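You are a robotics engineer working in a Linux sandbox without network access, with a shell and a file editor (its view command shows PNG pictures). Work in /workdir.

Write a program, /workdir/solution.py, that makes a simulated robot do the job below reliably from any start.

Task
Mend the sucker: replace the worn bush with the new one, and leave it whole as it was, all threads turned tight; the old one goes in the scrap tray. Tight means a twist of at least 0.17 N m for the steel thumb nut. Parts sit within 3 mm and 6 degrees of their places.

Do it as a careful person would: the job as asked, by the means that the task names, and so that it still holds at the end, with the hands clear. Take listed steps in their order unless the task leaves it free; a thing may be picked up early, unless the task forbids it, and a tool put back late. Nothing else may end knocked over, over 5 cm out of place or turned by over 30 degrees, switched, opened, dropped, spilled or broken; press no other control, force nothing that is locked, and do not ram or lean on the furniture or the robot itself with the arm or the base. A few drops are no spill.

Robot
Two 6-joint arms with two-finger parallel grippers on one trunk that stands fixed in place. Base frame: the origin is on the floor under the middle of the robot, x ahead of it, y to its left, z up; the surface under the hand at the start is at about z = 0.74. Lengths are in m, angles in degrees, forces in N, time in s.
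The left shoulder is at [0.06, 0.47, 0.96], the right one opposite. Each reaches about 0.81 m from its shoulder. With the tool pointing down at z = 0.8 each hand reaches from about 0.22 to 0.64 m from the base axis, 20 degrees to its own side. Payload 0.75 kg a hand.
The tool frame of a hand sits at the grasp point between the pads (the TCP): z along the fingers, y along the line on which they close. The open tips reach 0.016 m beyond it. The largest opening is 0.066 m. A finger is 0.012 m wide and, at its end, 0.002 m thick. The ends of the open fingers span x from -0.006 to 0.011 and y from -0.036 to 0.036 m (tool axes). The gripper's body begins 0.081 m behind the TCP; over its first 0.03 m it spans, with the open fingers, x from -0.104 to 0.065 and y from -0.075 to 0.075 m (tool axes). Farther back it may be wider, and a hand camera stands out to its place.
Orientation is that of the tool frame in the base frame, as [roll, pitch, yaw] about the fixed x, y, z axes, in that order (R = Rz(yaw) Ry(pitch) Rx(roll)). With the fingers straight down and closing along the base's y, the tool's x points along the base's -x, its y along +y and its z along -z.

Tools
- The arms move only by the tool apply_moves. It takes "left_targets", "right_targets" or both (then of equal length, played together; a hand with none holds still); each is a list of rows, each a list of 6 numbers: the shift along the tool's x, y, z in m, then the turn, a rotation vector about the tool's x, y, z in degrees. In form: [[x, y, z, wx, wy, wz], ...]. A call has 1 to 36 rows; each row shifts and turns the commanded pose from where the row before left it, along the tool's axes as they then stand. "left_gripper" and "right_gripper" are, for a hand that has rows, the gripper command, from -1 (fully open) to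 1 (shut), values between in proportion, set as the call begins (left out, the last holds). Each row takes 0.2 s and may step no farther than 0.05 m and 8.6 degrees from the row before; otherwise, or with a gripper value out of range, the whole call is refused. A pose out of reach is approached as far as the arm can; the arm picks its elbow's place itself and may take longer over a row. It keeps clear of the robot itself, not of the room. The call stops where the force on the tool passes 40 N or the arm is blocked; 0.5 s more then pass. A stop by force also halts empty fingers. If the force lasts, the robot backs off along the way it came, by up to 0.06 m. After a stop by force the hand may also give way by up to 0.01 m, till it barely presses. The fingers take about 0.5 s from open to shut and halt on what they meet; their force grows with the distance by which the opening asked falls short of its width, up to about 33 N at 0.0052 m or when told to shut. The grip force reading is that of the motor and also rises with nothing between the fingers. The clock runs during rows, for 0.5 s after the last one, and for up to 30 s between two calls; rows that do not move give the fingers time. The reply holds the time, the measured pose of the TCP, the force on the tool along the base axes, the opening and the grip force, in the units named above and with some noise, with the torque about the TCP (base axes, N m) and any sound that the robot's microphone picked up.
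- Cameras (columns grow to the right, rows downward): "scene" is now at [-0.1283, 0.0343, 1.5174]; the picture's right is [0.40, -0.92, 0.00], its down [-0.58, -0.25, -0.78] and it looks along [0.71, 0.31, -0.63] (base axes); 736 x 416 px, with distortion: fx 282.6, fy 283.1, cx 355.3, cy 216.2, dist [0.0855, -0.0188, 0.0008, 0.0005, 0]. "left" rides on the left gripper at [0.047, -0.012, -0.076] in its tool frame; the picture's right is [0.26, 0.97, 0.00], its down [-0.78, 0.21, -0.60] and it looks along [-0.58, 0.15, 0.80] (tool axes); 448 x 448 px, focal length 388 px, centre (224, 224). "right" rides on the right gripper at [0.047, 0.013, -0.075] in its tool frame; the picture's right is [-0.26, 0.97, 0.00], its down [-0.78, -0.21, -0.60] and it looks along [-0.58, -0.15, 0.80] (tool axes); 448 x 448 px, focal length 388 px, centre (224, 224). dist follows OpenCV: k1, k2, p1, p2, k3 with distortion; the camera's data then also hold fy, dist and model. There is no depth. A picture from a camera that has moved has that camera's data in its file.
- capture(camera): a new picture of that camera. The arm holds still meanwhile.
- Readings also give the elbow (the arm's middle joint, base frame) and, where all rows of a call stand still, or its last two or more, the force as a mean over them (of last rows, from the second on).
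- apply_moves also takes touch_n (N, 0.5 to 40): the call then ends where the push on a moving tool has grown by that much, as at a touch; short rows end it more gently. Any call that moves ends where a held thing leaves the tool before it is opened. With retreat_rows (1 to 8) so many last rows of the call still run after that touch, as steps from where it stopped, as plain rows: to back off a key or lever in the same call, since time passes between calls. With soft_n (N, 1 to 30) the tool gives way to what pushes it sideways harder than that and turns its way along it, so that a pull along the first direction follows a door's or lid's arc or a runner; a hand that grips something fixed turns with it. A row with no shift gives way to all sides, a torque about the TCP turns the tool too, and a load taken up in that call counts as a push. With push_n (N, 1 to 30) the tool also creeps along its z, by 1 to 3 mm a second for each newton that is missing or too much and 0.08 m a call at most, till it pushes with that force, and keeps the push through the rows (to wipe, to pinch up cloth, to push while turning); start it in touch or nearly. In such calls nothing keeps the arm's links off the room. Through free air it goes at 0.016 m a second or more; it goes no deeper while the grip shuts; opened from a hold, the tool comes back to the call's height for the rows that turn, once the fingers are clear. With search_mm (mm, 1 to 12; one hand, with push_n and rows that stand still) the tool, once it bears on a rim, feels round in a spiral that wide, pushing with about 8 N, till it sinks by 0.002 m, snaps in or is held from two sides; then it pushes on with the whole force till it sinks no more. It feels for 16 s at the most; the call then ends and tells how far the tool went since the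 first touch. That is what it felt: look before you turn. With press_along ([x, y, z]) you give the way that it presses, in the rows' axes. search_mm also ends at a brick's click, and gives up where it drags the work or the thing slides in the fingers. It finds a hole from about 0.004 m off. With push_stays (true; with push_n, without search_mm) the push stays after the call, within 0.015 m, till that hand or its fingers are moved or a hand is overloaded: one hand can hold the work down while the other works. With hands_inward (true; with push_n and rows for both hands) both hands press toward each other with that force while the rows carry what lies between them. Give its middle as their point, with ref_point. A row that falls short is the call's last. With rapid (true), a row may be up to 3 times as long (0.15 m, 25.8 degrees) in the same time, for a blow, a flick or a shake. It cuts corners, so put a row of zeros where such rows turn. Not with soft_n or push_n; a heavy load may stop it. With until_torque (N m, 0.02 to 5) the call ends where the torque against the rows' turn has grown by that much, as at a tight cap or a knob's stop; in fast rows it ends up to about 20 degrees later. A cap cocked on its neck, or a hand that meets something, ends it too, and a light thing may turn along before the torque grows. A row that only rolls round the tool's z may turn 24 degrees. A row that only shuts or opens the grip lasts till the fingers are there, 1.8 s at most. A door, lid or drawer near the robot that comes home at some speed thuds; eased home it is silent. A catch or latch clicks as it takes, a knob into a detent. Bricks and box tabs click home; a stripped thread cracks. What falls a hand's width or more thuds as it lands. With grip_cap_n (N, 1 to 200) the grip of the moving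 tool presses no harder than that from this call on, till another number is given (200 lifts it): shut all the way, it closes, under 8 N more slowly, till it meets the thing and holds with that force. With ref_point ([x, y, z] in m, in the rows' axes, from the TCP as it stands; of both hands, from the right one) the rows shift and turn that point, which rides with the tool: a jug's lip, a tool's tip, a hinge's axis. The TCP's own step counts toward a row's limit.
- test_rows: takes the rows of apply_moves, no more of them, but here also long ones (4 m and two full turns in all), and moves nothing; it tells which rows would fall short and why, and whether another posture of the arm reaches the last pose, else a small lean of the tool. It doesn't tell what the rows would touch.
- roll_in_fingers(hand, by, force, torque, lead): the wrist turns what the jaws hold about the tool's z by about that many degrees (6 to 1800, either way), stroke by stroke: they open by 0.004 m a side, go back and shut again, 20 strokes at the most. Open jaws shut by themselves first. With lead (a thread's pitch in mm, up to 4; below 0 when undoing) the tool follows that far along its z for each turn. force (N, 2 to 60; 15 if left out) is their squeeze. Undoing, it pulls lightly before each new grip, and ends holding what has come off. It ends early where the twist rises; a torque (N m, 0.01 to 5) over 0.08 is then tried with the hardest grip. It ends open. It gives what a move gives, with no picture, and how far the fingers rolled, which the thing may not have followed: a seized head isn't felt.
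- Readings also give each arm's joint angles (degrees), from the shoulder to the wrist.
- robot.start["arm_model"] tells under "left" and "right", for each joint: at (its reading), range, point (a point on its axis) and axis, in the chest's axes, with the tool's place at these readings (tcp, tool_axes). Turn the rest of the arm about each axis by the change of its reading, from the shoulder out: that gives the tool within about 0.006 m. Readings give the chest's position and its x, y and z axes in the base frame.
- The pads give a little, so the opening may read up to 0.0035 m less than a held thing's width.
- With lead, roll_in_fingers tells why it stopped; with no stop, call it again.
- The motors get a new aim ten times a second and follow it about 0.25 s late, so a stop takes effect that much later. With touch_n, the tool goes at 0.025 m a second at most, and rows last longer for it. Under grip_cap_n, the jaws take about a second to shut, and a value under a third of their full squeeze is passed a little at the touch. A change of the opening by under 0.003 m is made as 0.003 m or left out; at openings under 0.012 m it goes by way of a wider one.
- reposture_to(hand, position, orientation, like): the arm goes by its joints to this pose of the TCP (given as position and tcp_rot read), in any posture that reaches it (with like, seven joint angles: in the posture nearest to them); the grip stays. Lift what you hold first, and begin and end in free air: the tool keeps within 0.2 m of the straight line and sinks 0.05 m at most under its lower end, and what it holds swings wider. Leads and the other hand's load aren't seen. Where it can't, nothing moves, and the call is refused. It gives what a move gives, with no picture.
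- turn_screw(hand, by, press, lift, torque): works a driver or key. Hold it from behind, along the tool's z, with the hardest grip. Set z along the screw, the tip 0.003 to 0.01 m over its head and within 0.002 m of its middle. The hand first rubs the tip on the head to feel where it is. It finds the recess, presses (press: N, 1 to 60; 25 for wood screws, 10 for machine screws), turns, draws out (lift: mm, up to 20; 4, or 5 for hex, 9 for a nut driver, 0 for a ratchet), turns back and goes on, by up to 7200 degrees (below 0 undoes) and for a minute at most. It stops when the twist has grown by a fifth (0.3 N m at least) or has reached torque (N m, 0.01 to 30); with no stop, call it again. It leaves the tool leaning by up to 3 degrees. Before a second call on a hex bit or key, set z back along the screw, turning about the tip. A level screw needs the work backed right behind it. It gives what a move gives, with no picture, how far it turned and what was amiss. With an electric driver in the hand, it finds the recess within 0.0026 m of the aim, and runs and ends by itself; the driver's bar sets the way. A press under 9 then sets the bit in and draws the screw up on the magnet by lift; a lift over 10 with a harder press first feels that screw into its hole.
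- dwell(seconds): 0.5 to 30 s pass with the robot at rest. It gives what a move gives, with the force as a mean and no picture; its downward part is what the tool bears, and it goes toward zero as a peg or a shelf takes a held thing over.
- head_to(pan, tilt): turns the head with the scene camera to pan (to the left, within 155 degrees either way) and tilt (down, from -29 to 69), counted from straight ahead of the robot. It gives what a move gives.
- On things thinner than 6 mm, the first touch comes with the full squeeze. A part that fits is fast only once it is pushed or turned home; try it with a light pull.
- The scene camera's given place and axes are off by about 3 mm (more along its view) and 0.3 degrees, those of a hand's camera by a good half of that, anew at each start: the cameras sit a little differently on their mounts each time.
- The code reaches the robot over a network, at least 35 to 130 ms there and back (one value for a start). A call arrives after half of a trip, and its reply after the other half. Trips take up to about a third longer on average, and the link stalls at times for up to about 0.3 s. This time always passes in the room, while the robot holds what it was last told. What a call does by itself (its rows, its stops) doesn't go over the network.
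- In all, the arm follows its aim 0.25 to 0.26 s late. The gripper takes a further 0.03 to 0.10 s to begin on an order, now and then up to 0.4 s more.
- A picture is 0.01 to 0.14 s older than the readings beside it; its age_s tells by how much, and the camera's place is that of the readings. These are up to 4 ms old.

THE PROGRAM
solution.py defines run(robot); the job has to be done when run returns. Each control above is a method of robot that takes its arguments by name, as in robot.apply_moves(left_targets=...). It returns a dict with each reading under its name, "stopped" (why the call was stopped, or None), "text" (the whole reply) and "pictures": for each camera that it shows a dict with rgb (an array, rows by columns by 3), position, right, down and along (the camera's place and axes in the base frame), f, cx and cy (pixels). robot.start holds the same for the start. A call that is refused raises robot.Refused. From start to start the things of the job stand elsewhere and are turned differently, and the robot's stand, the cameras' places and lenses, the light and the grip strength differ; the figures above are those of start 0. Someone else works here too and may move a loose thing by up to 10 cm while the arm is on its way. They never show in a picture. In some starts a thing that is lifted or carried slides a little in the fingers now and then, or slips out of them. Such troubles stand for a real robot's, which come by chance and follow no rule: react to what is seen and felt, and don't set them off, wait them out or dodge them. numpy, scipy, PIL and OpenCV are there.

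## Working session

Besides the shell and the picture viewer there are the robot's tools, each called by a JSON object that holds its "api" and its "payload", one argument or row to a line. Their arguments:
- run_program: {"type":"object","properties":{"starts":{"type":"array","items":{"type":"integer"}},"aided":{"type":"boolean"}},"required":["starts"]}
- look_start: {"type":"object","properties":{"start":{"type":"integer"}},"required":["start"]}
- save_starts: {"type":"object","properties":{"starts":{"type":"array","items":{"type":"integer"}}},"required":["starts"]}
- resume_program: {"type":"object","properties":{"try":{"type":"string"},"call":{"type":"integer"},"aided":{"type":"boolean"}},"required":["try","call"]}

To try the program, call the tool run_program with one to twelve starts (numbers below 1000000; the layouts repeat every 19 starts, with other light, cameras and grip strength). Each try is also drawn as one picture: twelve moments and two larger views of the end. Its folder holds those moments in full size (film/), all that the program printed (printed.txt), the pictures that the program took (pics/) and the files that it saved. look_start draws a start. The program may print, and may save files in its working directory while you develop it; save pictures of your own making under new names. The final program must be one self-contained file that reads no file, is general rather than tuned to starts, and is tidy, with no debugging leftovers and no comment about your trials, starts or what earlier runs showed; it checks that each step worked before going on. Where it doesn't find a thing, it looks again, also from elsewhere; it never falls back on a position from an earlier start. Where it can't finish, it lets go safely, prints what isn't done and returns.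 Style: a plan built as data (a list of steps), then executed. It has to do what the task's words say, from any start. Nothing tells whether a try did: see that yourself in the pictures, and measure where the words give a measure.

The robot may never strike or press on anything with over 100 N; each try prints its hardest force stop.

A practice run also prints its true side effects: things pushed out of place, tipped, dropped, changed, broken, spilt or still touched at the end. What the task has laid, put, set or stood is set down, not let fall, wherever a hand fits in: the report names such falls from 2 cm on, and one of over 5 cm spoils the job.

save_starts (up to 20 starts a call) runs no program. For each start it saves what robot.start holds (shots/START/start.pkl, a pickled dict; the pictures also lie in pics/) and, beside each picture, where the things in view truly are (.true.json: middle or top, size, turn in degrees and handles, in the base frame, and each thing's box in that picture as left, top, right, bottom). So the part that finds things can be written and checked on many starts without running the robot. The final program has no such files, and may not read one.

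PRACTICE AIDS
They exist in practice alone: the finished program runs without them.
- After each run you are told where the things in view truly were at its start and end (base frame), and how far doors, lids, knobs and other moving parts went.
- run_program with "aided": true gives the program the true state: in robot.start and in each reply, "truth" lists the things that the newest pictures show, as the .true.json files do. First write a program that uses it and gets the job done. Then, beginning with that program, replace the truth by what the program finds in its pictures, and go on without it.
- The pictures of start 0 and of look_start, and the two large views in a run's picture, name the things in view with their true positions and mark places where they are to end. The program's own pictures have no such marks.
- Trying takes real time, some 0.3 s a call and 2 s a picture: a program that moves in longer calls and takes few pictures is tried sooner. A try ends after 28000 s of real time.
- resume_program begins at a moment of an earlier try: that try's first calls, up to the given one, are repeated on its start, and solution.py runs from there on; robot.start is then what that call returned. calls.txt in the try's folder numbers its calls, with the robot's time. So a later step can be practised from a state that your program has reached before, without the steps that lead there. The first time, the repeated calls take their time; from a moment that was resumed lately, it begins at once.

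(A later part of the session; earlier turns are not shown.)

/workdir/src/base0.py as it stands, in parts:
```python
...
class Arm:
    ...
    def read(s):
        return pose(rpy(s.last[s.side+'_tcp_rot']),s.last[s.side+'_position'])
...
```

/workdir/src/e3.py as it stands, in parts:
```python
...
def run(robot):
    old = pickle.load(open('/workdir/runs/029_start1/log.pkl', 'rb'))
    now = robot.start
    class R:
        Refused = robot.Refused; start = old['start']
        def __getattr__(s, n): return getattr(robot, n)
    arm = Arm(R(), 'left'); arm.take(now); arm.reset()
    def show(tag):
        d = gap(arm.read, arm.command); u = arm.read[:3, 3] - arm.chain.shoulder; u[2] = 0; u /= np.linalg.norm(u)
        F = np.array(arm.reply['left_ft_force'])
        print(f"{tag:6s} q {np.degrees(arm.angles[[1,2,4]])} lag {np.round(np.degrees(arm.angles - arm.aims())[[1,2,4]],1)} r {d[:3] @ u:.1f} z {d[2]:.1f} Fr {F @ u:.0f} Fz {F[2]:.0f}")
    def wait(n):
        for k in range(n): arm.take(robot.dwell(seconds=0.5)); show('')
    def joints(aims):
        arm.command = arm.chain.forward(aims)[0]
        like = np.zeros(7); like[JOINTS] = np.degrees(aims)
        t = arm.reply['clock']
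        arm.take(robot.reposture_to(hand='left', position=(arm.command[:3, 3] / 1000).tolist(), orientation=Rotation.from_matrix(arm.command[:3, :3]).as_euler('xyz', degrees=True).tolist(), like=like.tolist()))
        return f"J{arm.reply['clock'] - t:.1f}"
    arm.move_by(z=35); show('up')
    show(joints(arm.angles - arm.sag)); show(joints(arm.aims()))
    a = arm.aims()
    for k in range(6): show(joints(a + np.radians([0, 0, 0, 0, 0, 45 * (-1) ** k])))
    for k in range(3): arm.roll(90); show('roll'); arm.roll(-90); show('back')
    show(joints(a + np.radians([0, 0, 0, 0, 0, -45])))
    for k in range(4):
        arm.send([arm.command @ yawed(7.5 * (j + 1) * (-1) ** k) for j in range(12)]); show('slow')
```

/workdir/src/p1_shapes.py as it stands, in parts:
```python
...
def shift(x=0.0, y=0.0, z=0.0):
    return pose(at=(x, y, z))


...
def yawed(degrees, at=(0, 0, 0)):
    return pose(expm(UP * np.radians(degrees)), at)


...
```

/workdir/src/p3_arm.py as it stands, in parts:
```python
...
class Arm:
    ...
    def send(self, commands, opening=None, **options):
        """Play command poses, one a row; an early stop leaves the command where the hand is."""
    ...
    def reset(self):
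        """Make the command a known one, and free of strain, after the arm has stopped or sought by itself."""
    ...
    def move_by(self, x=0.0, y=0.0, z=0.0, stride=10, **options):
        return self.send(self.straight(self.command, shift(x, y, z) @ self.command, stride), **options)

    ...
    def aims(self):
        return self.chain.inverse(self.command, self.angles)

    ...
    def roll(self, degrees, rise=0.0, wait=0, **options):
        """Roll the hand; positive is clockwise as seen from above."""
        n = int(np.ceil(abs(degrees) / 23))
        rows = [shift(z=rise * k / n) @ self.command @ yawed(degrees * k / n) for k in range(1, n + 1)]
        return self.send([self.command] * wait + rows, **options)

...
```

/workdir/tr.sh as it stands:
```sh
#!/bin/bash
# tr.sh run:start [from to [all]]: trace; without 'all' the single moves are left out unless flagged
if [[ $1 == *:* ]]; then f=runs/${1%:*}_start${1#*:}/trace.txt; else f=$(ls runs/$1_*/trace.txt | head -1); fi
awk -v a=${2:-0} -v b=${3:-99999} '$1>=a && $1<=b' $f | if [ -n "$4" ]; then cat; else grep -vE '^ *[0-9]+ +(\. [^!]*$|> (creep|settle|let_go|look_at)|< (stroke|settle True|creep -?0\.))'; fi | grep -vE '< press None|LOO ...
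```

```bash
cd /workdir && ./tr.sh 029:13 476 486 all | grep -vE '> creep|> settle|< sight|< stance' | cut -c1-128 | sed -E 's/ Tz.*//'; ./tr.sh 029:13 606 660 all | grep -vE '> creep|> settle|< sight|< stance' | cut -c1-128 | sed -E 's/ lag \[[^]]*\]//; s/ Tz.*//' | head -50
```

```text
476 foot [-129.6 -104.5 18] hd -16 lag [0 0.6 0.3 -0.1 -0.5 0.2] eff 5.8 w 22.4 g 33 F [5 -2 -9]
477 < see_held second nut 0.51/72 moved [-0.2 0.3 -0.5] [0.8 -2.5 -0] foot [-130 -104.2 17.5] tilt 2.2 | true [-130 -106] foot 2
478 foot [42.3 -2.2 90.6] hd -71 lag [-0.1 -2.2 2 -0.1 -0.9 -0] eff -17.1 w 22.4 g 33 F [5 -2 4]
478 > thread_on second nut 5
479 < see_held second nut 0.56/71 moved [0 0.1 0] [0.7 -0.3 0] foot [41.9 -2.2 90.8] tilt 0.6 | true [41 -3] foot 91 tilt 3
480 foot [47.7 5.2 93.4] hd -71 lag [-0.1 -2.1 2.6 -0.3 -0.7 -0.1] eff -16.3 w 22.4 g 33 F [-20 11 0]
481 foot [50.3 6.8 94.5] hd -71 lag [-0.1 -1.5 2.6 -0.2 -0.9 -0.1] eff -11.2 w 22.4 g 33 F [8 -4 -0]
481 < creep 11.89
482 < see_held second nut 0.57/71 moved [0.2 0 -0.3] [0 0.1 0] foot [50.4 6.9 94.5] tilt 2.7 | true [49 6] foot 96 tilt 1
483 foot [51.6 9 92.6] hd -71 lag [0 -2.1 4 -0.2 -1.7 -0.1] eff -15.7 w 22.4 g 32 F [-8 5 -3]
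484 foot [56.4 16 100.7] hd -71 lag [0.1 -2.2 4.2 -0.1 -1.6 -0.2] eff -16.2 w 22.4 g 33 F [-13 6 -3]
485 foot [60.3 20.6 106.3] hd -71 lag [0.1 -1.2 3.2 -0.1 -1.1 -0.3] eff -8.8 w 22.4 g 33 F [-6 3 -5]
485 < creep RAISED Trouble the left hand has been forced off its way
485 < thread_on RAISED Trouble the left hand has been forced off its way
485 STEP RAISED the left hand has been forced off its way
485 > recover
606 pads [46.1 0.2 75.4] hd -56 eff 1.8 w 22.4 g 33 F [14 -8 2]
607 pads [46.4 0 75.7] hd -60 eff 2.2 w 22.4 g 33 F [-22 12 -1]
608 pads [46.2 -0.1 75.6] hd -62 eff 1.7 w 22.4 g 33 F [2 -2 0]
609 pads [46.3 -0.2 75.6] hd -65 eff 2.3 w 22.4 g 32 F [-2 -1 -1]
610 pads [46.6 0.7 74.9] hd -68 eff 2.6 w 33.2 g 0 F [18 -9 -0]
610 < tighten 0.32
611 pads [45.6 -2.5 91.8] hd -68 eff 8.0 w 33.2 g 0 F [2 -2 -8]
612 < locate second nut True 0.49/113 foot [45.2 0.4 68.7] mid [45.3 0.4] tilt 0.5 | true [45 0] foot 68 tilt 0
612 == 12 @call 612 clock 896.9
612 ##### screw_on first nut
612 > carry_to_pin first nut
612 > reach_for first nut 
613 pads [-101.9 -166.7 35.5] hd -22 eff -3.2 w 38.4 g 0 F [3 -1 5]
614 < locate first nut True 0.69/112 foot [-102 -166.3 -0.8] mid [-101.9 -166.3] tilt 0.8 | true [-102 -167] foot 0 tilt 0
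615 pads [-101.7 -166.6 13.5] hd -22 eff 0.1 w 38.4 g 0 F [1 0 5]
616 < locate first nut True 0.51/112 foot [-101.8 -166.4 -0.7] mid [-101.7 -166.5] tilt 0.6 | true [-102 -167] foot 0 tilt 0
617 pads [-102.1 -166.7 7] hd -22 eff 0.3 w 38.4 g 0 F [3 -1 5]
617 < creep -1.26
618 pads [-102.3 -166.9 6.5] hd -22 eff 1.3 w 22.0 g 32 F [-2 0 3]
619 pads [-102.1 -166.6 6.5] hd -22 eff -0.0 w 22.0 g 34 F [-6 3 6]
620 foot [-102.8 -169.7 12.3] hd -22 eff 19.8 w 22.0 g 33 F [-1 1 -9]
621 < see_held first nut 0.43/72 moved [0.8 0.3 -0.4] [0.9 -2.2 -0] foot [-102.9 -168.3 12.1] tilt 1.4 | true [-102 -169] foot 1
622 ! apply_moves HEARD thud stopped in row 8 (left hand): the held thing left the tool; the commanded pose is now the measured 
623 foot [-95.3 -151.3 143.6] hd -26 eff -0.3 w 0.0 g 23 F [-2 1 -2]
623 < carry_to_pin RAISED Slip the part has left the fingers
623 STEP RAISED the part has left the fingers
623 > recover
625 pads [-95.2 -152.8 151.3] hd -26 eff 0.1 w 15.2 g 0 F [2 -2 -1]
626 pads [-96 -154.7 152.9] hd -26 eff 5.6 w 15.2 g 0 F [-2 1 -7]
626 > retrieve first nut
626 > search first nut
626 > look_at [440.86 317.51 740] 260 0
627 pads [-105.8 -226.8 152.1] hd -22 eff 8.3 w 66.0 g 0 F [11 -5 -1]
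628 < locate first nut False 0.03/115 foot [-95 -151.4 0] mid [-95 -151.4] tilt 0.0 | true [-96 -184] foot 0 tilt 180
628 < scan first nut True 0.75/114 foot [-96.2 -183.5 -2.1] mid [-96.2 -183.5] tilt 0.3 | true [-96 -184] foot 0 tilt 180
628 ##### screw_on first nut
628 > carry_to_pin first nut
628 > reach_for first nut 
629 pads [-95.5 -182.9 37.7] hd -23 eff -9.1 w 38.8 g 0 F [2 -2 5]
630 < locate first nut True 0.60/112 foot [-96.3 -183.9 -2] mid [-96.3 -183.9] tilt 0.6 | true [-96 -184] foot 0 tilt 180
631 pads [-96.1 -183.6 12.3] hd -23 eff -6.2 w 38.8 g 0 F [3 -1 4]
632 < locate first nut True 0.43/112 foot [-96.2 -184.2 -1.5] mid [-96.2 -184.2] tilt 0.5 | true [-96 -184] foot 0 tilt 180
633 pads [-96.6 -183.9 8.7] hd -23 eff -5.1 w 38.8 g 0 F [1 0 5]
634 pads [-96.6 -183.4 7.5] hd -24 eff -5.7 w 38.8 g 0 F [4 -1 4]
634 < creep 0.07
635 pads [-96.6 -183.1 6.8] hd -24 eff -5.7 w 22.4 g 33 F [6 -2 6]
636 pads [-96.5 -183.1 6.8] hd -24 eff 0.1 w 22.4 g 33 F [1 1 3]
637 foot [-97.7 -187.2 16.8] hd -24 eff 10.7 w 22.4 g 34 F [-1 0 -9]
638 < see_held first nut 0.39/73 moved [0.5 0.3 -0.5] [1.6 -0.2 -0] foot [-98.1 -186.4 16.5] tilt 1.6 | true [-98 -186] foot 18 
639 foot [-44.2 -0.9 92] hd -91 eff -4.3 w 22.4 g 33 F [4 -1 4]
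```

```bash
cd /workdir && ./tr.sh 029:13 640 682 all | grep -vE '> creep|> settle|< sight|< stance' | sed -E 's/ lag \[[^]]*\]//; s/ Tz.*tw/ tw/' | cut -c1-140 | awk '!/pads/ || NR%2==0 || /!/' | head -50; cat runs/029_start13/printed.txt | tail -2;  python3 rf.py 029:13 70 630:NUT 632:NUT 614:NUT 616:NUT
```

```text
640 < see_held first nut 0.57/72 moved [0.2 0 -0.3] [0.2 -0.5 -0] foot [-43.6 0.3 91.5] tilt 0.4 | true [-45 0] foot 93 tilt 178
641 foot [-46.1 -4.9 79.2] hd -91 eff -2.2 w 22.4 g 33 F [-17 6 -1] tw -0.05 
641 < creep -3.40
642 < see_held first nut 0.55/74 moved [0.4 -0.2 -0.7] [-1.1 0.3 -0] foot [-45.9 -5.3 78.8] tilt 2.6 | true [-47 -6] foot 81 tilt 177
643 foot [-46.3 -6 75.6] hd -91 eff -2.5 w 22.4 g 33 F [3 -2 4] tw -0.01 
644 foot [-46.3 -6 75.6] hd -91 eff -1.0 w 22.4 g 33 F [18 -6 7] tw -0.00 
645 foot [-46.4 -5.9 75.5] hd -91 eff -6.0 w 22.4 g 33 F [12 -5 7] tw 0.01 
646 foot [-46.3 -5.5 75.3] hd -91 eff -9.0 w 22.4 g 33 F [15 -6 12] tw 0.00 
647 foot [-45.8 -4.6 75.1] hd -91 eff -11.4 w 22.4 g 33 F [2 -1 11] tw -0.01 
648 foot [-45.2 -2.7 75.3] hd -91 eff -11.9 w 22.4 g 33 F [5 -2 12] tw -0.01 
649 foot [-45 -2.1 75] hd -91 eff -12.1 w 22.4 g 32 F [2 -1 12] tw -0.03 
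649 < creep 1.44
650 < see_held first nut 0.60/73 moved [-0.1 0 0.1] [-0.3 -1.3 -0] foot [-44.8 -2.2 75.4] tilt 1.3 | true [-46 -3] foot 78 tilt 179
651 foot [-46.5 -0.3 75.1] hd -135 eff -11.9 w 22.4 g 33 F [5 -2 10] tw 0.07 
652 foot [-46.4 -0.3 75.1] hd -135 eff 0.0 w 22.4 g 32 F [1 0 2] tw -0.02 
653 pads [-44.1 -0.1 82.4] hd -46 eff 1.9 w 32.4 g 0 F [17 -6 -1] tw 0.01 
655 pads [-44.4 -2 80.1] hd -47 eff 2.0 w 32.4 g 0 F [-10 3 -2] tw -0.06 
657 pads [-44.3 -1.1 81.3] hd -46 eff 1.8 w 32.4 g 0 F [7 -4 -0] tw -0.05 
659 pads [-44.1 -0.3 80.2] hd -46 eff 1.8 w 32.4 g 0 F [8 -3 -3] tw -0.03 
661 pads [-44 0.5 84] hd -46 eff 1.3 w 32.4 g 0 F [-6 2 -1] tw -0.05 
663 pads [-43.9 0.2 80.4] hd -46 eff 1.2 w 32.4 g 0 F [18 -8 -0] tw -0.06 
665 pads [-44 -0.4 79.3] hd -47 eff 1.3 w 32.4 g 0 F [14 -6 -1] tw -0.05 
667 pads [-43.8 -0.5 81.1] hd -46 eff 0.6 w 32.4 g 0 F [-13 5 -2] tw -0.05 
669 pads [-43.9 0.3 81.2] hd -46 eff 1.0 w 32.4 g 0 F [-8 2 -0] tw -0.06 
671 pads [-44.7 -1.1 78.3] hd -46 eff 1.2 w 32.4 g 0 F [-6 3 -2] tw -0.04 
673 pads [-44.7 -0.9 78.4] hd -47 eff 1.0 w 32.4 g 0 F [-12 6 -3] tw -0.05 
675 pads [-44 1 81.1] hd -46 eff 0.4 w 32.4 g 0 F [1 -1 1] tw -0.00 
677 pads [-43.4 1.6 81.3] hd -46 eff 0.6 w 32.4 g 0 F [14 -6 1] tw -0.04 
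679 pads [-43.5 -0.5 77.4] hd -91 eff 1.9 w 32.4 g 0 F [18 -8 -0] tw -0.02 
680 < locate first nut False 0.14/111 foot [-45 0 70.9] mid [-45 -0] tilt 0.0 | true [45 0] foot 68 tilt 0
680 STEP RAISED the first nut is not on its stud
680 > recover
682 pads [-43.7 -0.2 77.5] hd -91 eff -0.1 w 47.6 g 0 F [11 -5 -1] tw 0.01 

calls 702 pictures 89 real 838 clock 1049.5
```

View /workdir/v/a.png

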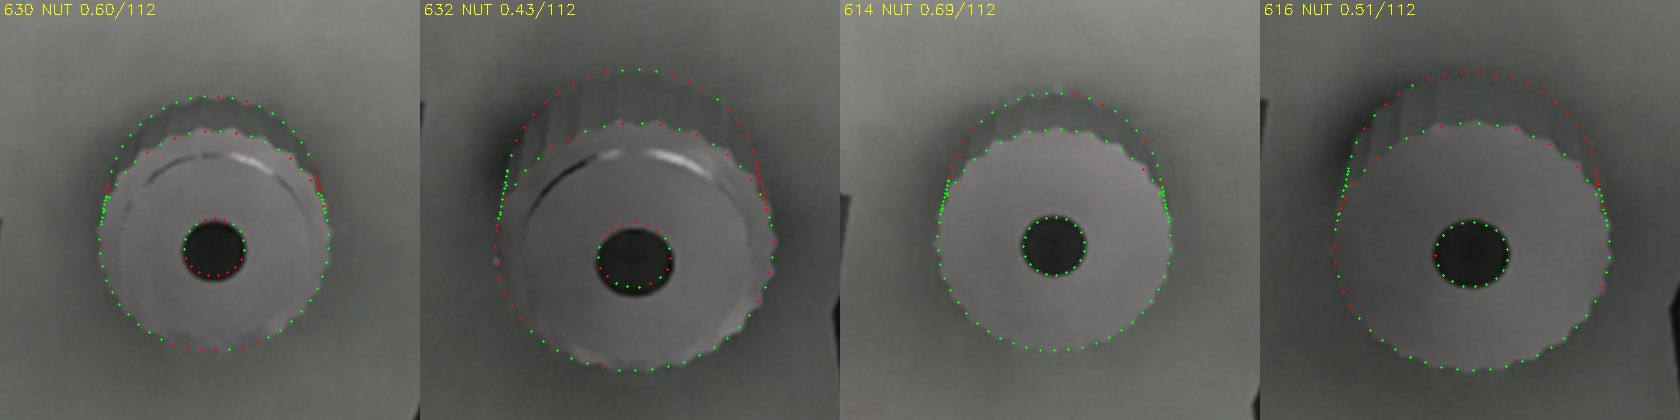

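```bash
cd /workdir
f() { ./tr.sh $1 $2 $3 all | grep -vE '> creep|> settle|< sight|< stance' | sed -E 's/ lag \[[^]]*\]//; s/ Tz.*tw/ tw/' | cut -c1-125; }; f 029:3 66 84; echo; f 029:13 64 74; echo; f 029:9 372 379;
```

```text
66 pads [-10.8 -24.5 152.2] hd -36 eff -7.7 w 65.8 g 0 F [-21 14 -4] tw -0.02 
67 < locate piston True 0.71/170 foot [-0.3 -0.2 27.5] mid [0.8 0.8] tilt 1.8 | true [1 1] foot 25 tilt 3
67 > reach_for piston
68 pads [1 -0.9 128.9] hd -36 eff 7.7 w 23.2 g 0 F [24 -18 -0] tw 0.02 
69 < locate piston True 0.75/171 foot [-0.4 -0.3 26.5] mid [0.9 1] tilt 2.3 | true [1 1] foot 25 tilt 3
70 pads [3.5 4 136] hd -36 eff -8.5 w 23.2 g 0 F [-18 12 -2] tw -0.00 
71 < locate piston True 0.75/172 foot [-0.4 -0.3 26.1] mid [0.9 1.1] tilt 2.4 | true [1 1] foot 25 tilt 3
72 pads [3.5 4.3 131.6] hd -36 eff -2.8 w 23.2 g 0 F [9 -7 4] tw 0.01 
73 pads [0.3 0.6 117.7] hd -36 eff 3.8 w 23.2 g 0 F [20 -15 -1] tw -0.01 
74 pads [-0.3 -0.3 113.8] hd -36 eff 6.6 w 23.2 g 0 F [20 -14 -0] tw -0.02 
74 < creep -0.50
75 pads [-2.3 -2.6 109.5] hd -36 eff 7.7 w 23.2 g 0 F [24 -17 -2] tw -0.02 
76 pads [-1.8 -2 109.3] hd -36 eff 8.3 w 23.2 g 0 F [18 -12 -2] tw -0.01 
77 pads [-1.5 -1.8 109.3] hd -36 eff 8.7 w 23.2 g 0 F [16 -12 -1] tw -0.01 
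78 pads [-2.3 -2.5 106.6] hd -36 eff 8.7 w 23.2 g 0 F [24 -17 -2] tw -0.01 
79 pads [-1.4 -1.2 106.9] hd -36 eff 7.9 w 23.2 g 0 F [20 -15 -2] tw -0.02 
80 pads [-1.1 -1.2 106.4] hd -36 eff 5.3 w 6.6 g 33 F [23 -16 0] tw 0.01 
81 pads [-1.3 -1.9 106.5] hd -36 eff 0.1 w 6.6 g 33 F [-12 8 0] tw 0.01 
82 foot [-2.6 -0.7 25.6] hd -43 eff -5.9 w 6.1 g 33 F [14 -11 6] tw 0.05 
83 foot [-1.1 -3.9 25] hd -29 eff -9.3 w 4.5 g 33 F [12 -8 10] tw -0.06 
83 < creep RAISED Slip the part has left the fingers
83 STEP RAISED the part has left the fingers
83 > recover

64 < locate piston True 0.79/170 foot [-0.1 -0.2 24.9] mid [0.4 0.8] tilt 1.4 | true [1 1] foot 24 tilt 1
65 pads [2.3 6.1 123] hd -25 eff -2.6 w 23.2 g 0 F [4 -2 5] tw -0.00 
66 < locate piston True 0.79/168 foot [-0.2 -0.2 24.9] mid [0.3 0.8] tilt 1.4 | true [1 1] foot 24 tilt 1
67 pads [-0.9 -1.3 109] hd -25 eff 0.8 w 23.2 g 0 F [9 -4 2] tw -0.01 
67 < creep -4.08
68 pads [-4.1 -9.2 94.9] hd -25 eff 6.3 w 23.2 g 0 F [16 -7 -3] tw 0.01 
69 pads [-3 -8.1 94.7] hd -25 eff 8.1 w 23.2 g 0 F [20 -10 -2] tw -0.02 
70 pads [-3.5 -8 94.2] hd -25 eff 9.6 w 23.2 g 0 F [26 -13 -2] tw 0.01 
71 pads [-4.6 -9.8 91.8] hd -25 eff 8.8 w 23.2 g 0 F [28 -12 -2] tw -0.01 
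72 pads [-4 -8.8 92.1] hd -25 eff 7.5 w 23.2 g 0 F [18 -9 -3] tw 0.00 
73 pads [-4 -8.7 91.7] hd -25 eff 6.7 w 0.4 g 33 F [10 -4 -0] tw 0.01 
74 pads [-3.8 -8.8 91.7] hd -25 eff 6.8 w 22.4 g 0 F [6 -3 -4] tw -0.01 
74 STEP RAISED the fingers missed the piston
74 > recover

372 pads [38.3 -2.8 84.1] hd -57 eff -1.0 w 32.5 g 0 F [6 -3 -5] tw 0.03 
373 pads [39.6 -2.3 84.2] hd -57 eff -2.1 w 32.5 g 0 F [-2 1 -5] tw 0.04 
374 pads [40.2 -2.2 84.3] hd -57 eff -2.9 w 32.5 g 0 F [-3 1 -4] tw 0.04 
375 pads [41.6 -1.5 86.2] hd -57 eff -3.1 w 32.5 g 0 F [-10 3 -4] tw 0.03 
376 pads [41.6 -1.5 86.2] hd -57 eff -3.1 w 32.5 g 0 F [-8 4 -4] tw 0.01 
377 pads [38.9 -2.4 85.8] hd -57 eff 0.2 w 32.5 g 0 F [3 -1 -5] tw -0.01 
378 pads [31.8 7.1 85.9] hd -56 eff -0.2 w 0.0 g 26 F [4 0 -1] tw 0.06 
379 pads [38.8 -1.3 86.5] hd -57 eff -1.8 w 39.0 g 0 F [24 -10 -3] tw -0.02 
379 STEP RAISED the fingers missed the second nut
379 > recover
```

```bash
cd /workdir && python3 - <<'E'
s=open('src/e3.py').read()
s=s[:s.index("    arm.move_by(z=35)")]+'''    arm.move_by(z=35); arm.reset(); arm.roll(-45)
    def e(): return np.degrees(arm.angles - arm.aims())[2]
    def fr():
        u = arm.read[:3, 3] - arm.chain.shoulder; u[2] = 0; return np.array(arm.reply['left_ft_force']) @ u / np.linalg.norm(u)
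    def series(tag, acts):
        out = []
        for act in acts: act(); out.append(f"{e():.1f}")
        print(tag, ' '.join(out))
    tiny = lambda: arm.send([arm.command @ shift(0.02), arm.command, arm.command @ shift(0.02), arm.command])
    series('roll,tiny', [f for k in range(8) for f in (lambda k=k: arm.roll(90 * (-1) ** k), tiny)])
    series('tiny', [tiny] * 6)
    series('rolls', [lambda k=k: arm.roll(90 * (-1) ** k) for k in range(30)])
    series('tiny', [tiny] * 3)
    series('resync', [lambda: joints(arm.aims())] * 4)
    series('small rolls', [lambda k=k: arm.roll(4 * (-1) ** k) for k in range(12)])
    series('long', [lambda: arm.send([arm.command @ yawed(a) for a in (22, 44, 22, 0) * 9])] * 5)
    series('resync', [lambda: joints(arm.aims())] * 2)
    u = arm.read[:3, 3] - arm.chain.shoulder; u[2] = 0; u /= np.linalg.norm(u)
    series('in', [lambda: arm.move_by(*(-u))] * 8)
    series('out', [lambda: arm.move_by(*u)] * 8)
    arm.move_by(*(-40 * u)); arm.reset(); print(np.degrees(arm.angles))
    series('rolls', [lambda k=k: arm.roll(90 * (-1) ** k) for k in range(16)])
'''
open('src/e3.py','w').write(s)
E
cat src/p1_shapes.py src/p1b_parts.py src/p2_vision.py src/p2b_scene.py src/p3_arm.py src/e3.py > solution.py
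```

```text
(no output)
```

{"api": "resume_program", "payload": {
  "try": "029_start1",
  "call": 206
}}

```text
start 1: the program ran to its end; ended at 461 s after 116 calls; force stops 0; side effects: none; picture: runs/032_start1/film.png
truly, at the start (base frame, m): new bush middle [0.515, 0.053, 0.755], turned 96.0 degrees; blue cover plate middle [0.54, 0.17, 0.804], turned -90.0 degrees; steel thumb nut middle [0.54, 0.215, 0.814], turned -90.0 degrees; steel thumb nut middle [0.54, 0.125, 0.814], turned -90.0 degrees; red sucker cup middle [0.54, 0.17, 0.847], turned -90.0 degrees; scrap tray top [0.27, -0.11, 0.744], turned -101.0 degrees; scrap tray middle [0.27, -0.11, 0.752], turned -101.0 degrees
truly, at the end (base frame, m): sucker piston middle [0.54, 0.17, 0.803], turned -88.0 degrees; new bush middle [0.515, 0.053, 0.755], turned 96.0 degrees; blue cover plate middle [0.54, 0.17, 0.804], turned -90.0 degrees; white spacer ring middle [0.463, 0.292, 0.746], turned -83.0 degrees; steel thumb nut middle [0.411, 0.168, 0.746], turned -35.0 degrees; steel thumb nut middle [0.54, 0.125, 0.814], turned -90.0 degrees; red sucker cup middle [0.426, 0.236, 0.748], turned -90.0 degrees; worn bush middle [0.54, 0.17, 0.793], turned -90.0 degrees; scrap tray top [0.27, -0.11, 0.744], turned -101.0 degrees; leaflet middle [0.814, 0.059, 0.873], turned -77.0 degrees; scrap tray middle [0.27, -0.11, 0.752], turned -101.0 degrees
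roll,tiny 1.0 1.0 1.1 1.1 0.5 0.5 0.1 0.1 1.0 1.0 0.4 0.4 0.7 0.8 0.3 0.3
tiny 0.3 0.3 0.3 0.3 0.3 0.2
rolls 0.7 -0.3 0.1 -0.1 0.4 0.4 -0.2 -0.0 -0.0 0.0 -0.3 -0.0 0.5 0.4 0.6 0.3 0.6 0.6 0.8 1.3 0.8 0.6 1.2 1.0 1.6 0.8 1.4 1.1 0.5 -0.4
tiny -0.3 -0.3 -0.3
resync -0.5 -0.5 -0.5 -0.5
small rolls 0.3 0.2 -0.2 -0.0 0.4 0.3 -0.2 1.0 0.8 0.9 0.7 0.6
long 0.7 -0.4 0.3 0.2 0.3
resync 0.3 0.3
in 0.5 -0.6 -1.3 -1.0 -0.6 -0.6 -0.7 -0.8
out 0.0 0.8 0.9 0.6 0.4 1.1 0.6 1.1
[35.95 45.39 61.08  0.28 72.73  9.52]
rolls 0.6 0.6 0.5 0.7 0.5 0.4 0.4 0.6 0.5 0.4 0.2 0.2 0.6 0.4 0.4 0.6
```

```bash
cd /workdir && cat build.sh && wc -l src/*.py && cat src/p3_arm.py
```

```text
#!/bin/bash
# usage: build.sh            final program
#        build.sh 'PY'       practice build with extra settings
cd /workdir
cat src/p1_shapes.py src/p1b_parts.py src/p2_vision.py src/p2b_scene.py src/p3_arm.py src/p4_eyes.py src/p5_hands.py src/p6_job.py src/p7_run.py > solution.py
if [ $# -gt 0 ]; then echo "$1" >> solution.py; cat src/dev.py >> solution.py; fi
python3 -c "import solution" && rm -rf trace.txt __pycache__
    60 src/base0.py
   163 src/dev.py
    22 src/e1.py
    43 src/e2.py
    44 src/e3.py
   217 src/p1_shapes.py
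    91 src/p1b_parts.py
   184 src/p2_vision.py
    65 src/p2b_scene.py
   349 src/p3_arm.py
   159 src/p4_eyes.py
   256 src/p5_hands.py
   258 src/p6_job.py
    27 src/p7_run.py
   136 src/vis0.py
    27 src/x1.py
    84 src/x_job0.py
  2185 total

# ---------------------------------------------------------------- the arm

JOINTS = [0, 1, 3, 4, 5, 6]
FULL_OPENING = 66.0
TRAVEL_HEIGHT = TABLE + 170
SINKING_LAG = np.radians([0, 0.2, 0.1, 0, 0, 0])
FRICTION = 8.5
LARGEST_LAG = np.radians([0.7, 11, 8, 1.3, 1.1, 2.5])
DEAD_ZONE = np.radians([0.04, 0.05, 0.08, 0.15, 0.12, 0.3])
STIFFNESS = 1000 * np.array([43, 265, 227, 10.6, 37, 8.5])
EFFORT_PER_NEWTON = {1: 2.2, -1: 1.0}
FORCE_LIMIT = 38.0
ASTRAY = 25.0
LOCAL_ERROR = spread_of([1.0] * 3, [0.3] * 3)
MOVE_ERROR = spread_of([0.3] * 3, [0.1] * 3)


class Chain:
    """The arm's kinematics, as its motors read."""

    def __init__(self, start, side):
        model = start["arm_model"][side]
        chest = pose(np.array(start["chest axes"]).T, 1000 * np.array(start["chest position"]))
        self.home = np.radians(model["at"])[JOINTS]
        self.limits = np.radians(model["range"])[JOINTS]
        self.points = apply(chest, 1000 * np.array(model["point"])[JOINTS])
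        axes = np.array(model["axis"])[JOINTS] @ chest[:3, :3].T
        self.axes = axes / np.linalg.norm(axes, axis=1)[:, None]
        self.tool = chest @ pose(Rotation.from_matrix(np.array(model["tool_axes"]).T).as_matrix(),
                                 1000 * np.array(model["tcp"]))
        self.shoulder = self.points[1]
        self.wrist = apply(inv(self.tool), self.points[4])
        self.length = np.linalg.norm(self.points[2] - self.shoulder) + np.linalg.norm(self.points[4] - self.points[2])

    def forward(self, angles):
        """The tool's pose and its Jacobian."""
        frame, axes, points = np.eye(4), [], []
        for axis, point, turn in zip(self.axes, self.points, angles - self.home):
            axes.append(frame[:3, :3] @ axis)
            points.append(apply(frame, point))
            frame = frame @ twist(np.r_[0, 0, 0, axis * turn], point)
        frame = frame @ self.tool
        return frame, np.vstack([np.cross(axes, frame[:3, 3] - points).T, np.transpose(axes)])

    def inverse(self, target, angles):
        scale = np.r_[1, 1, 1, 300, 300, 300]
        for _ in range(40):
            frame, jacobian = self.forward(angles)
            miss, jacobian = gap(target, frame) * scale, jacobian * scale[:, None]
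            if np.abs(miss).max() < 0.005:
                break
            step = np.linalg.solve(jacobian.T @ jacobian + np.eye(6), jacobian.T @ miss)
            angles = angles + step * min(1, 0.3 / np.abs(step).max())
        return angles

    def spare(self, tool):
        """By how much the wrist could go farther out before the arm is stretched."""
        arm = apply(tool, self.wrist) - self.shoulder
        distance = np.linalg.norm(arm)
        bend = max(np.radians(7), np.radians(11.5) - np.arcsin(arm[2] / distance))
        return self.length * np.cos(bend) - distance

    def within_reach(self, tool):
        """The pose itself, or the pose drawn in toward the shoulder till the arm reaches it."""
        inward = (self.shoulder - apply(tool, self.wrist)) * [1, 1, 0]
        for _ in range(4):
            tool = shift(*inward / np.linalg.norm(inward) * max(0, -self.spare(tool))) @ tool
        return tool


class Arm:
    """One arm. Poses given to it and told by it are true ones, as far as its camera has shown.

    The error of its readings is kept in a Kalman filter: an offset of each joint, a misplacement
    of the world about `anchor`, and a rest that holds only near the last picture.
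    """

    def __init__(self, robot, side):
        self.robot, self.side = robot, side
        self.chain = Chain(robot.start, side)
        self.sounds = ""
        self.take(robot.start)
        self.command = self.read
        self.opening, self.holding = FULL_OPENING, 0.0
        self.anchor, self.last_seen = np.zeros(3), self.read
        self.error = np.zeros(18)
        self.spread = np.diag(np.r_[np.full(6, np.radians(2)), 6, 6, 3, np.radians([0.3, 0.3, 3]),
                                    np.sqrt(np.diag(LOCAL_ERROR))] ** 2)
        self.mount = inv(self.read) @ camera_pose(robot.start["pictures"][side])

    def take(self, reply):
        self.reply = reply
        self.sounds += str(reply.get("heard") or "")
        turn = Rotation.from_euler("xyz", reply[self.side + "_tcp_rot"], degrees=True)
        self.read = pose(turn.as_matrix(), 1000 * np.array(reply[self.side + "_position"]))
        self.angles = self.chain.inverse(self.read, np.radians(reply[self.side + "_joint angles"])[JOINTS])
        self.width = 1000 * reply[self.side + "_gripper_width"]

    # -- readings and truth

    def nearness(self, read):
        step = gap(read, self.last_seen)
        return np.exp(-(np.linalg.norm(step[:3]) + 150 * np.linalg.norm(step[3:])) / 200)

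    def sensitivity(self, read):
        """How the filter's state moves the tool at a read pose."""
        jacobian = self.chain.forward(self.chain.inverse(self.chain.within_reach(read), self.angles))[1]
        world = np.eye(6)
        world[:3, 3:] = -cross_matrix(read[:3, 3] - self.anchor)
        return np.hstack([jacobian, world, self.nearness(read) * np.eye(6)])

    @property
    def tool(self):
        return nudged(self.read, self.sensitivity(self.read) @ self.error)

    def reading_for(self, tool):
        read = tool
        for _ in range(2):
            read = nudged(tool, -self.sensitivity(read) @ self.error)
        return read

    def doubt(self):
        """Move the filter on to the present pose; gives the covariance of the tool's pose."""
        keep = np.r_[np.ones(12), np.full(6, self.nearness(self.read))]
        self.error, self.spread = self.error * keep, self.spread * np.outer(keep, keep)
        self.spread[12:, 12:] += (1 - keep[-1] ** 2) * LOCAL_ERROR + MOVE_ERROR
        self.last_seen = self.read
        h = self.sensitivity(self.read)
        return h @ self.spread @ h.T

    def learn(self, tool, information):
        """Take in a tool pose that was fitted with the filter's own prediction as its prior."""
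        h = self.sensitivity(self.read)
        prior = h @ self.spread @ h.T
        gain = self.spread @ h.T @ np.linalg.inv(prior)
        self.error = self.error + gain @ (gap(tool, self.read) - h @ self.error)
        self.spread = self.spread - gain @ (prior - np.linalg.inv(np.linalg.inv(prior) + information)) @ gain.T

    def shed_world_error(self):
        """Drop the level misplacement of the world; gives the motion that makes up for it."""
        level = self.error[6:12] * [1, 1, 0, 0, 0, 1]
        self.error[6:12] -= level
        return twist(-level, self.anchor)

    def look(self):
        view = View(self.robot.capture(camera=self.side)["pictures"][self.side])
        view.hide_fingers(inv(self.mount), self.width)
        view.camera = self.tool @ self.mount
        return view

    def find_mount(self):
        """Correct the camera's place on the hand by where it sees the open fingers."""
        view = View(self.robot.capture(camera=self.side)["pictures"][self.side])
        found = view.fit([([finger_outline(self.width)], np.eye(4))], inv(self.mount),
                         spread_of([2, 2, 2], [0.05] * 3), (0, 0, 10), reach=24, swing=True)
        if found.score > 0.6:
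            self.mount = inv(found.frame)
        return found.score > 0.6

    # -- moving

    def send(self, commands, opening=None, **options):
        """Play command poses, one a row; an early stop leaves the command where the hand is."""
        for first in range(0, len(commands), 36):
            rows = []
            for command in commands[first:first + 36]:
                step = inv(self.command) @ command
                rows.append([*(step[:3, 3] / 1000).tolist(), *np.degrees(logm(step[:3, :3])).tolist()])
                self.command = command
            if opening is not None:
                self.opening = float(np.clip(opening, 0, FULL_OPENING))
                options[self.side + "_gripper"] = 1 - 2 * self.opening / FULL_OPENING
            self.take(self.robot.apply_moves(**{self.side + "_targets": rows}, **options))
            stopped = self.reply["stopped"]
            if stopped or "push_n" in options or "out of reach" in self.reply["text"]:
                self.reset()
            if self.width < 0.7 * self.holding:
                self.holding = 0.0
                raise Slip("the part has left the fingers")
            if stopped:
                return False
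        return True

    def reset(self):
        """Make the command a known one, and free of strain, after the arm has stopped or sought by itself."""
        self.command = self.chain.within_reach(self.chain.forward(self.angles - self.sag)[0])
        turn = Rotation.from_matrix(self.command[:3, :3]).as_euler("xyz", degrees=True)
        try:
            self.take(self.robot.reposture_to(hand=self.side, position=(self.command[:3, 3] / 1000).tolist(),
                                              orientation=turn.tolist(), like=self.reply[self.side + "_joint angles"]))
        except self.robot.Refused:
            self.command = self.read

    def press(self, force, **options):
        """Let the arm press straight down by itself."""
        self.send([self.command] * 6, push_n=force, press_along=(-UP @ self.tool[:3, :3]).tolist(), **options)

    def straight(self, start, end, stride):
        step = gap(end, start)
        n = int(np.ceil(max(np.linalg.norm(step[:3]) / stride, np.degrees(np.linalg.norm(step[3:])) / 7, 0.1)))
        return [self.chain.within_reach(nudged(start, step * (k + 1) / n)) for k in range(n)]

    def command_for(self, tool):
        read = self.chain.within_reach(self.reading_for(tool))
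        return self.chain.forward(self.chain.inverse(read, self.angles) - SINKING_LAG)[0]

    def move(self, tool, stride=15, **options):
        """Go straight to a pose, to within what the joints' friction leaves."""
        return self.send(self.straight(self.command, self.command_for(tool), stride), **options)

    def move_by(self, x=0.0, y=0.0, z=0.0, stride=10, **options):
        return self.send(self.straight(self.command, shift(x, y, z) @ self.command, stride), **options)

    def travel(self, tool, height=TRAVEL_HEIGHT, **options):
        """Go up, across above everything, and down to a pose."""
        end = self.command_for(tool)
        lift = height - (self.tool[2, 3] - self.read[2, 3])
        tops = [shift(z=max(0, lift - c[2, 3])) @ c for c in (self.command, end)]
        rows = self.straight(self.command, tops[0], 20)
        tops = [self.chain.within_reach(top) for top in tops]
        a, b = (self.chain.inverse(top, self.angles) for top in tops)
        step = gap(tops[1], tops[0])
        n = 1 + int(max(np.linalg.norm(step[:3]) / 25, np.degrees(np.abs(b - a).max()) / 4,
                        np.degrees(np.linalg.norm(step[3:])) / 5))
        for k in range(1, n + 1):
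            row = self.chain.forward(a + (b - a) * k / n)[0]
            rows.append(self.chain.within_reach(shift(z=max(0, lift - row[2, 3])) @ row))
        rows += self.straight(shift(z=tops[1][2, 3] - end[2, 3]) @ end, end, 15)
        if not self.send(rows, **options):
            raise Trouble(f"the {self.side} hand was stopped on its way")

    def grip(self, opening, rows=3, **options):
        self.send([self.command] * rows, opening, **options)

    def miss(self, tool, point):
        """How far a point that rides with the tool is from where the pose would put it."""
        return apply(tool, point) - apply(self.tool, point)

    def bearing(self, point=PADS):
        """The joint offsets with which the hand pulls a point straight up with one newton."""
        frame, jacobian = self.chain.forward(self.angles)
        return jacobian.T @ np.r_[UP, np.cross(frame[:3, :3] @ point, UP)] / STIFFNESS

    @property
    def sag(self):
        """How far the joints hang behind their aims when their friction bears nothing."""
        reach = np.linalg.norm(self.read[:2, 3] - self.chain.shoulder[:2])
        return np.radians([0, 0.0024 * reach, 0.4, 0, 0, 0])

    def aims(self):
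        return self.chain.inverse(self.command, self.angles)

    def effort(self):
        """The upward pull, in newtons, that the shoulder spends on its friction and on the work."""
        return (self.aims() + self.sag - self.angles)[1] / self.bearing()[1]

    def twisting(self):
        """The clockwise twist, in N m, that the wrist spends on its friction and on the work."""
        by_lag = np.radians(yaw_of(inv(self.read) @ self.command)) * STIFFNESS[5] / 1000
        return (by_lag - self.read[:3, 2] @ self.reply[self.side + "_torque"]) / 2

    def angles_for(self, tool):
        return self.chain.inverse(self.chain.within_reach(self.reading_for(tool)), self.angles)

    def drive(self, aims, rows=1, wait=0, **options):
        """Take the command to these joint angles, after so many rows of standing still."""
        start = self.aims()
        rows = max(rows, int(np.ceil(np.max(np.degrees(np.abs(aims - start)) / [2, 2, 3, 4, 4, 8]))))
        path = [self.chain.forward(start + (aims - start) * (k + 1) / rows)[0] for k in range(rows)]
        return self.send([self.command] * wait + path, **options)

    def roll(self, degrees, rise=0.0, wait=0, **options):
        """Roll the hand; positive is clockwise as seen from above."""
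        n = int(np.ceil(abs(degrees) / 23))
        rows = [shift(z=rise * k / n) @ self.command @ yawed(degrees * k / n) for k in range(1, n + 1)]
        return self.send([self.command] * wait + rows, **options)

    def roll_to(self, tool, opening):
        """Set the fingers, then roll to a pose near by, with no strain in the joints."""
        end = self.chain.forward(self.angles_for(tool) - self.sag)[0]
        degrees = yaw_of(inv(self.command) @ end)
        n = int(np.ceil(abs(degrees) / 23))
        rolls = [end @ yawed(degrees * (k / n - 1)) for k in range(1, n + 1)]
        return self.send([self.command] + self.straight(self.command, end @ yawed(-degrees), 5) + rolls, opening)

    def relax(self):
        """Take the strain out of all joints."""
        self.drive(self.angles - self.sag)

    def held_back(self, aims):
        """Aims with the weak joints kept near where they are, so that nothing is forced sideways."""
        return np.clip(aims, self.angles - self.sag - LARGEST_LAG, self.angles - self.sag + LARGEST_LAG)

    def settle(self, tool, point=PADS, level=1.8, tries=5):
        """Work a point of the hand onto the upright through its place in a pose.

        The fine work is left to the two wrist joints, each pushed on a little till it slips.
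        """
        for _ in range(tries):
            miss = self.miss(tool, point)
            if not level < np.hypot(*miss[:2]) < ASTRAY:
                break
            aims = self.aims()
            if np.hypot(*miss[:2]) > 5:
                aims += 0.8 * (self.angles_for(shift(z=-miss[2]) @ tool) - self.angles)
            else:
                jacobian = self.chain.forward(self.angles)[1][:2, 3:5]
                need = np.linalg.solve(jacobian, miss[:2])
                wanted = np.abs(need) * np.linalg.norm(jacobian, axis=0) > 0.65 * level
                aims[3:5] += wanted * np.sign(need) * np.maximum(0.7 * np.abs(need), np.radians(0.12))
            self.drive(self.held_back(aims))

    def creep(self, tool, point=PADS, force=5.0, stride=3.0, wiggle=0.0, near=0.6):
        """Work straight up or down to a pose with at most this force beyond the arm's friction.

        Gives the distance that is left. A wiggle of the wrist keeps a sliding part from jamming.
        """
        way = np.sign(self.miss(tool, point)[2])
        gearing = EFFORT_PER_NEWTON[way]
        aims = self.aims() + way * max(0, FRICTION - 3.5 - way * self.effort()) * self.bearing(point)
        progress, turned, idle = stride, 0.0, 0
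        for _ in range(int(2 * abs(self.miss(tool, point)[2]) / stride + force) + 20):
            left = way * self.miss(tool, point)[2]
            if np.hypot(*self.miss(tool, point)[:2]) > ASTRAY:
                raise Trouble(f"the {self.side} hand has been forced off its way")
            if left <= near or idle >= 2:
                break
            here = shift(z=-way * left) @ tool
            step = min(stride, 0.5 + 0.7 * left)
            rest = self.angles_for(here)
            ahead = self.angles_for(shift(z=way * step) @ here) - rest
            share = np.clip(progress / step, 0, 1)
            load = (way * self.effort() - FRICTION - 1.5) / gearing
            room = min(force - load, FORCE_LIMIT - np.linalg.norm(self.reply[self.side + "_ft_force"]))
            astray = rest - self.angles
            astray[5] += turned
            aims += 0.6 * (share if load > 2 else 1) * astray * (np.abs(astray) > DEAD_ZONE)
            push = way * gearing * min(1.1 * step * (1 - share), room)
            aims = self.held_back(aims) + ahead * share + push * self.bearing(point)
            swing = -np.radians(wiggle) * (np.sign(turned) or 1) - turned
            aims[5], turned = aims[5] + swing, turned + swing
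            if not self.drive(aims, 1 + int(step / 3.1)):
                break
            progress = left - way * self.miss(tool, point)[2]
            idle = idle + 1 if room < 1 and progress < 0.3 else 0
        if turned:
            self.roll(np.degrees(turned))
        return way * self.miss(tool, point)[2]
```

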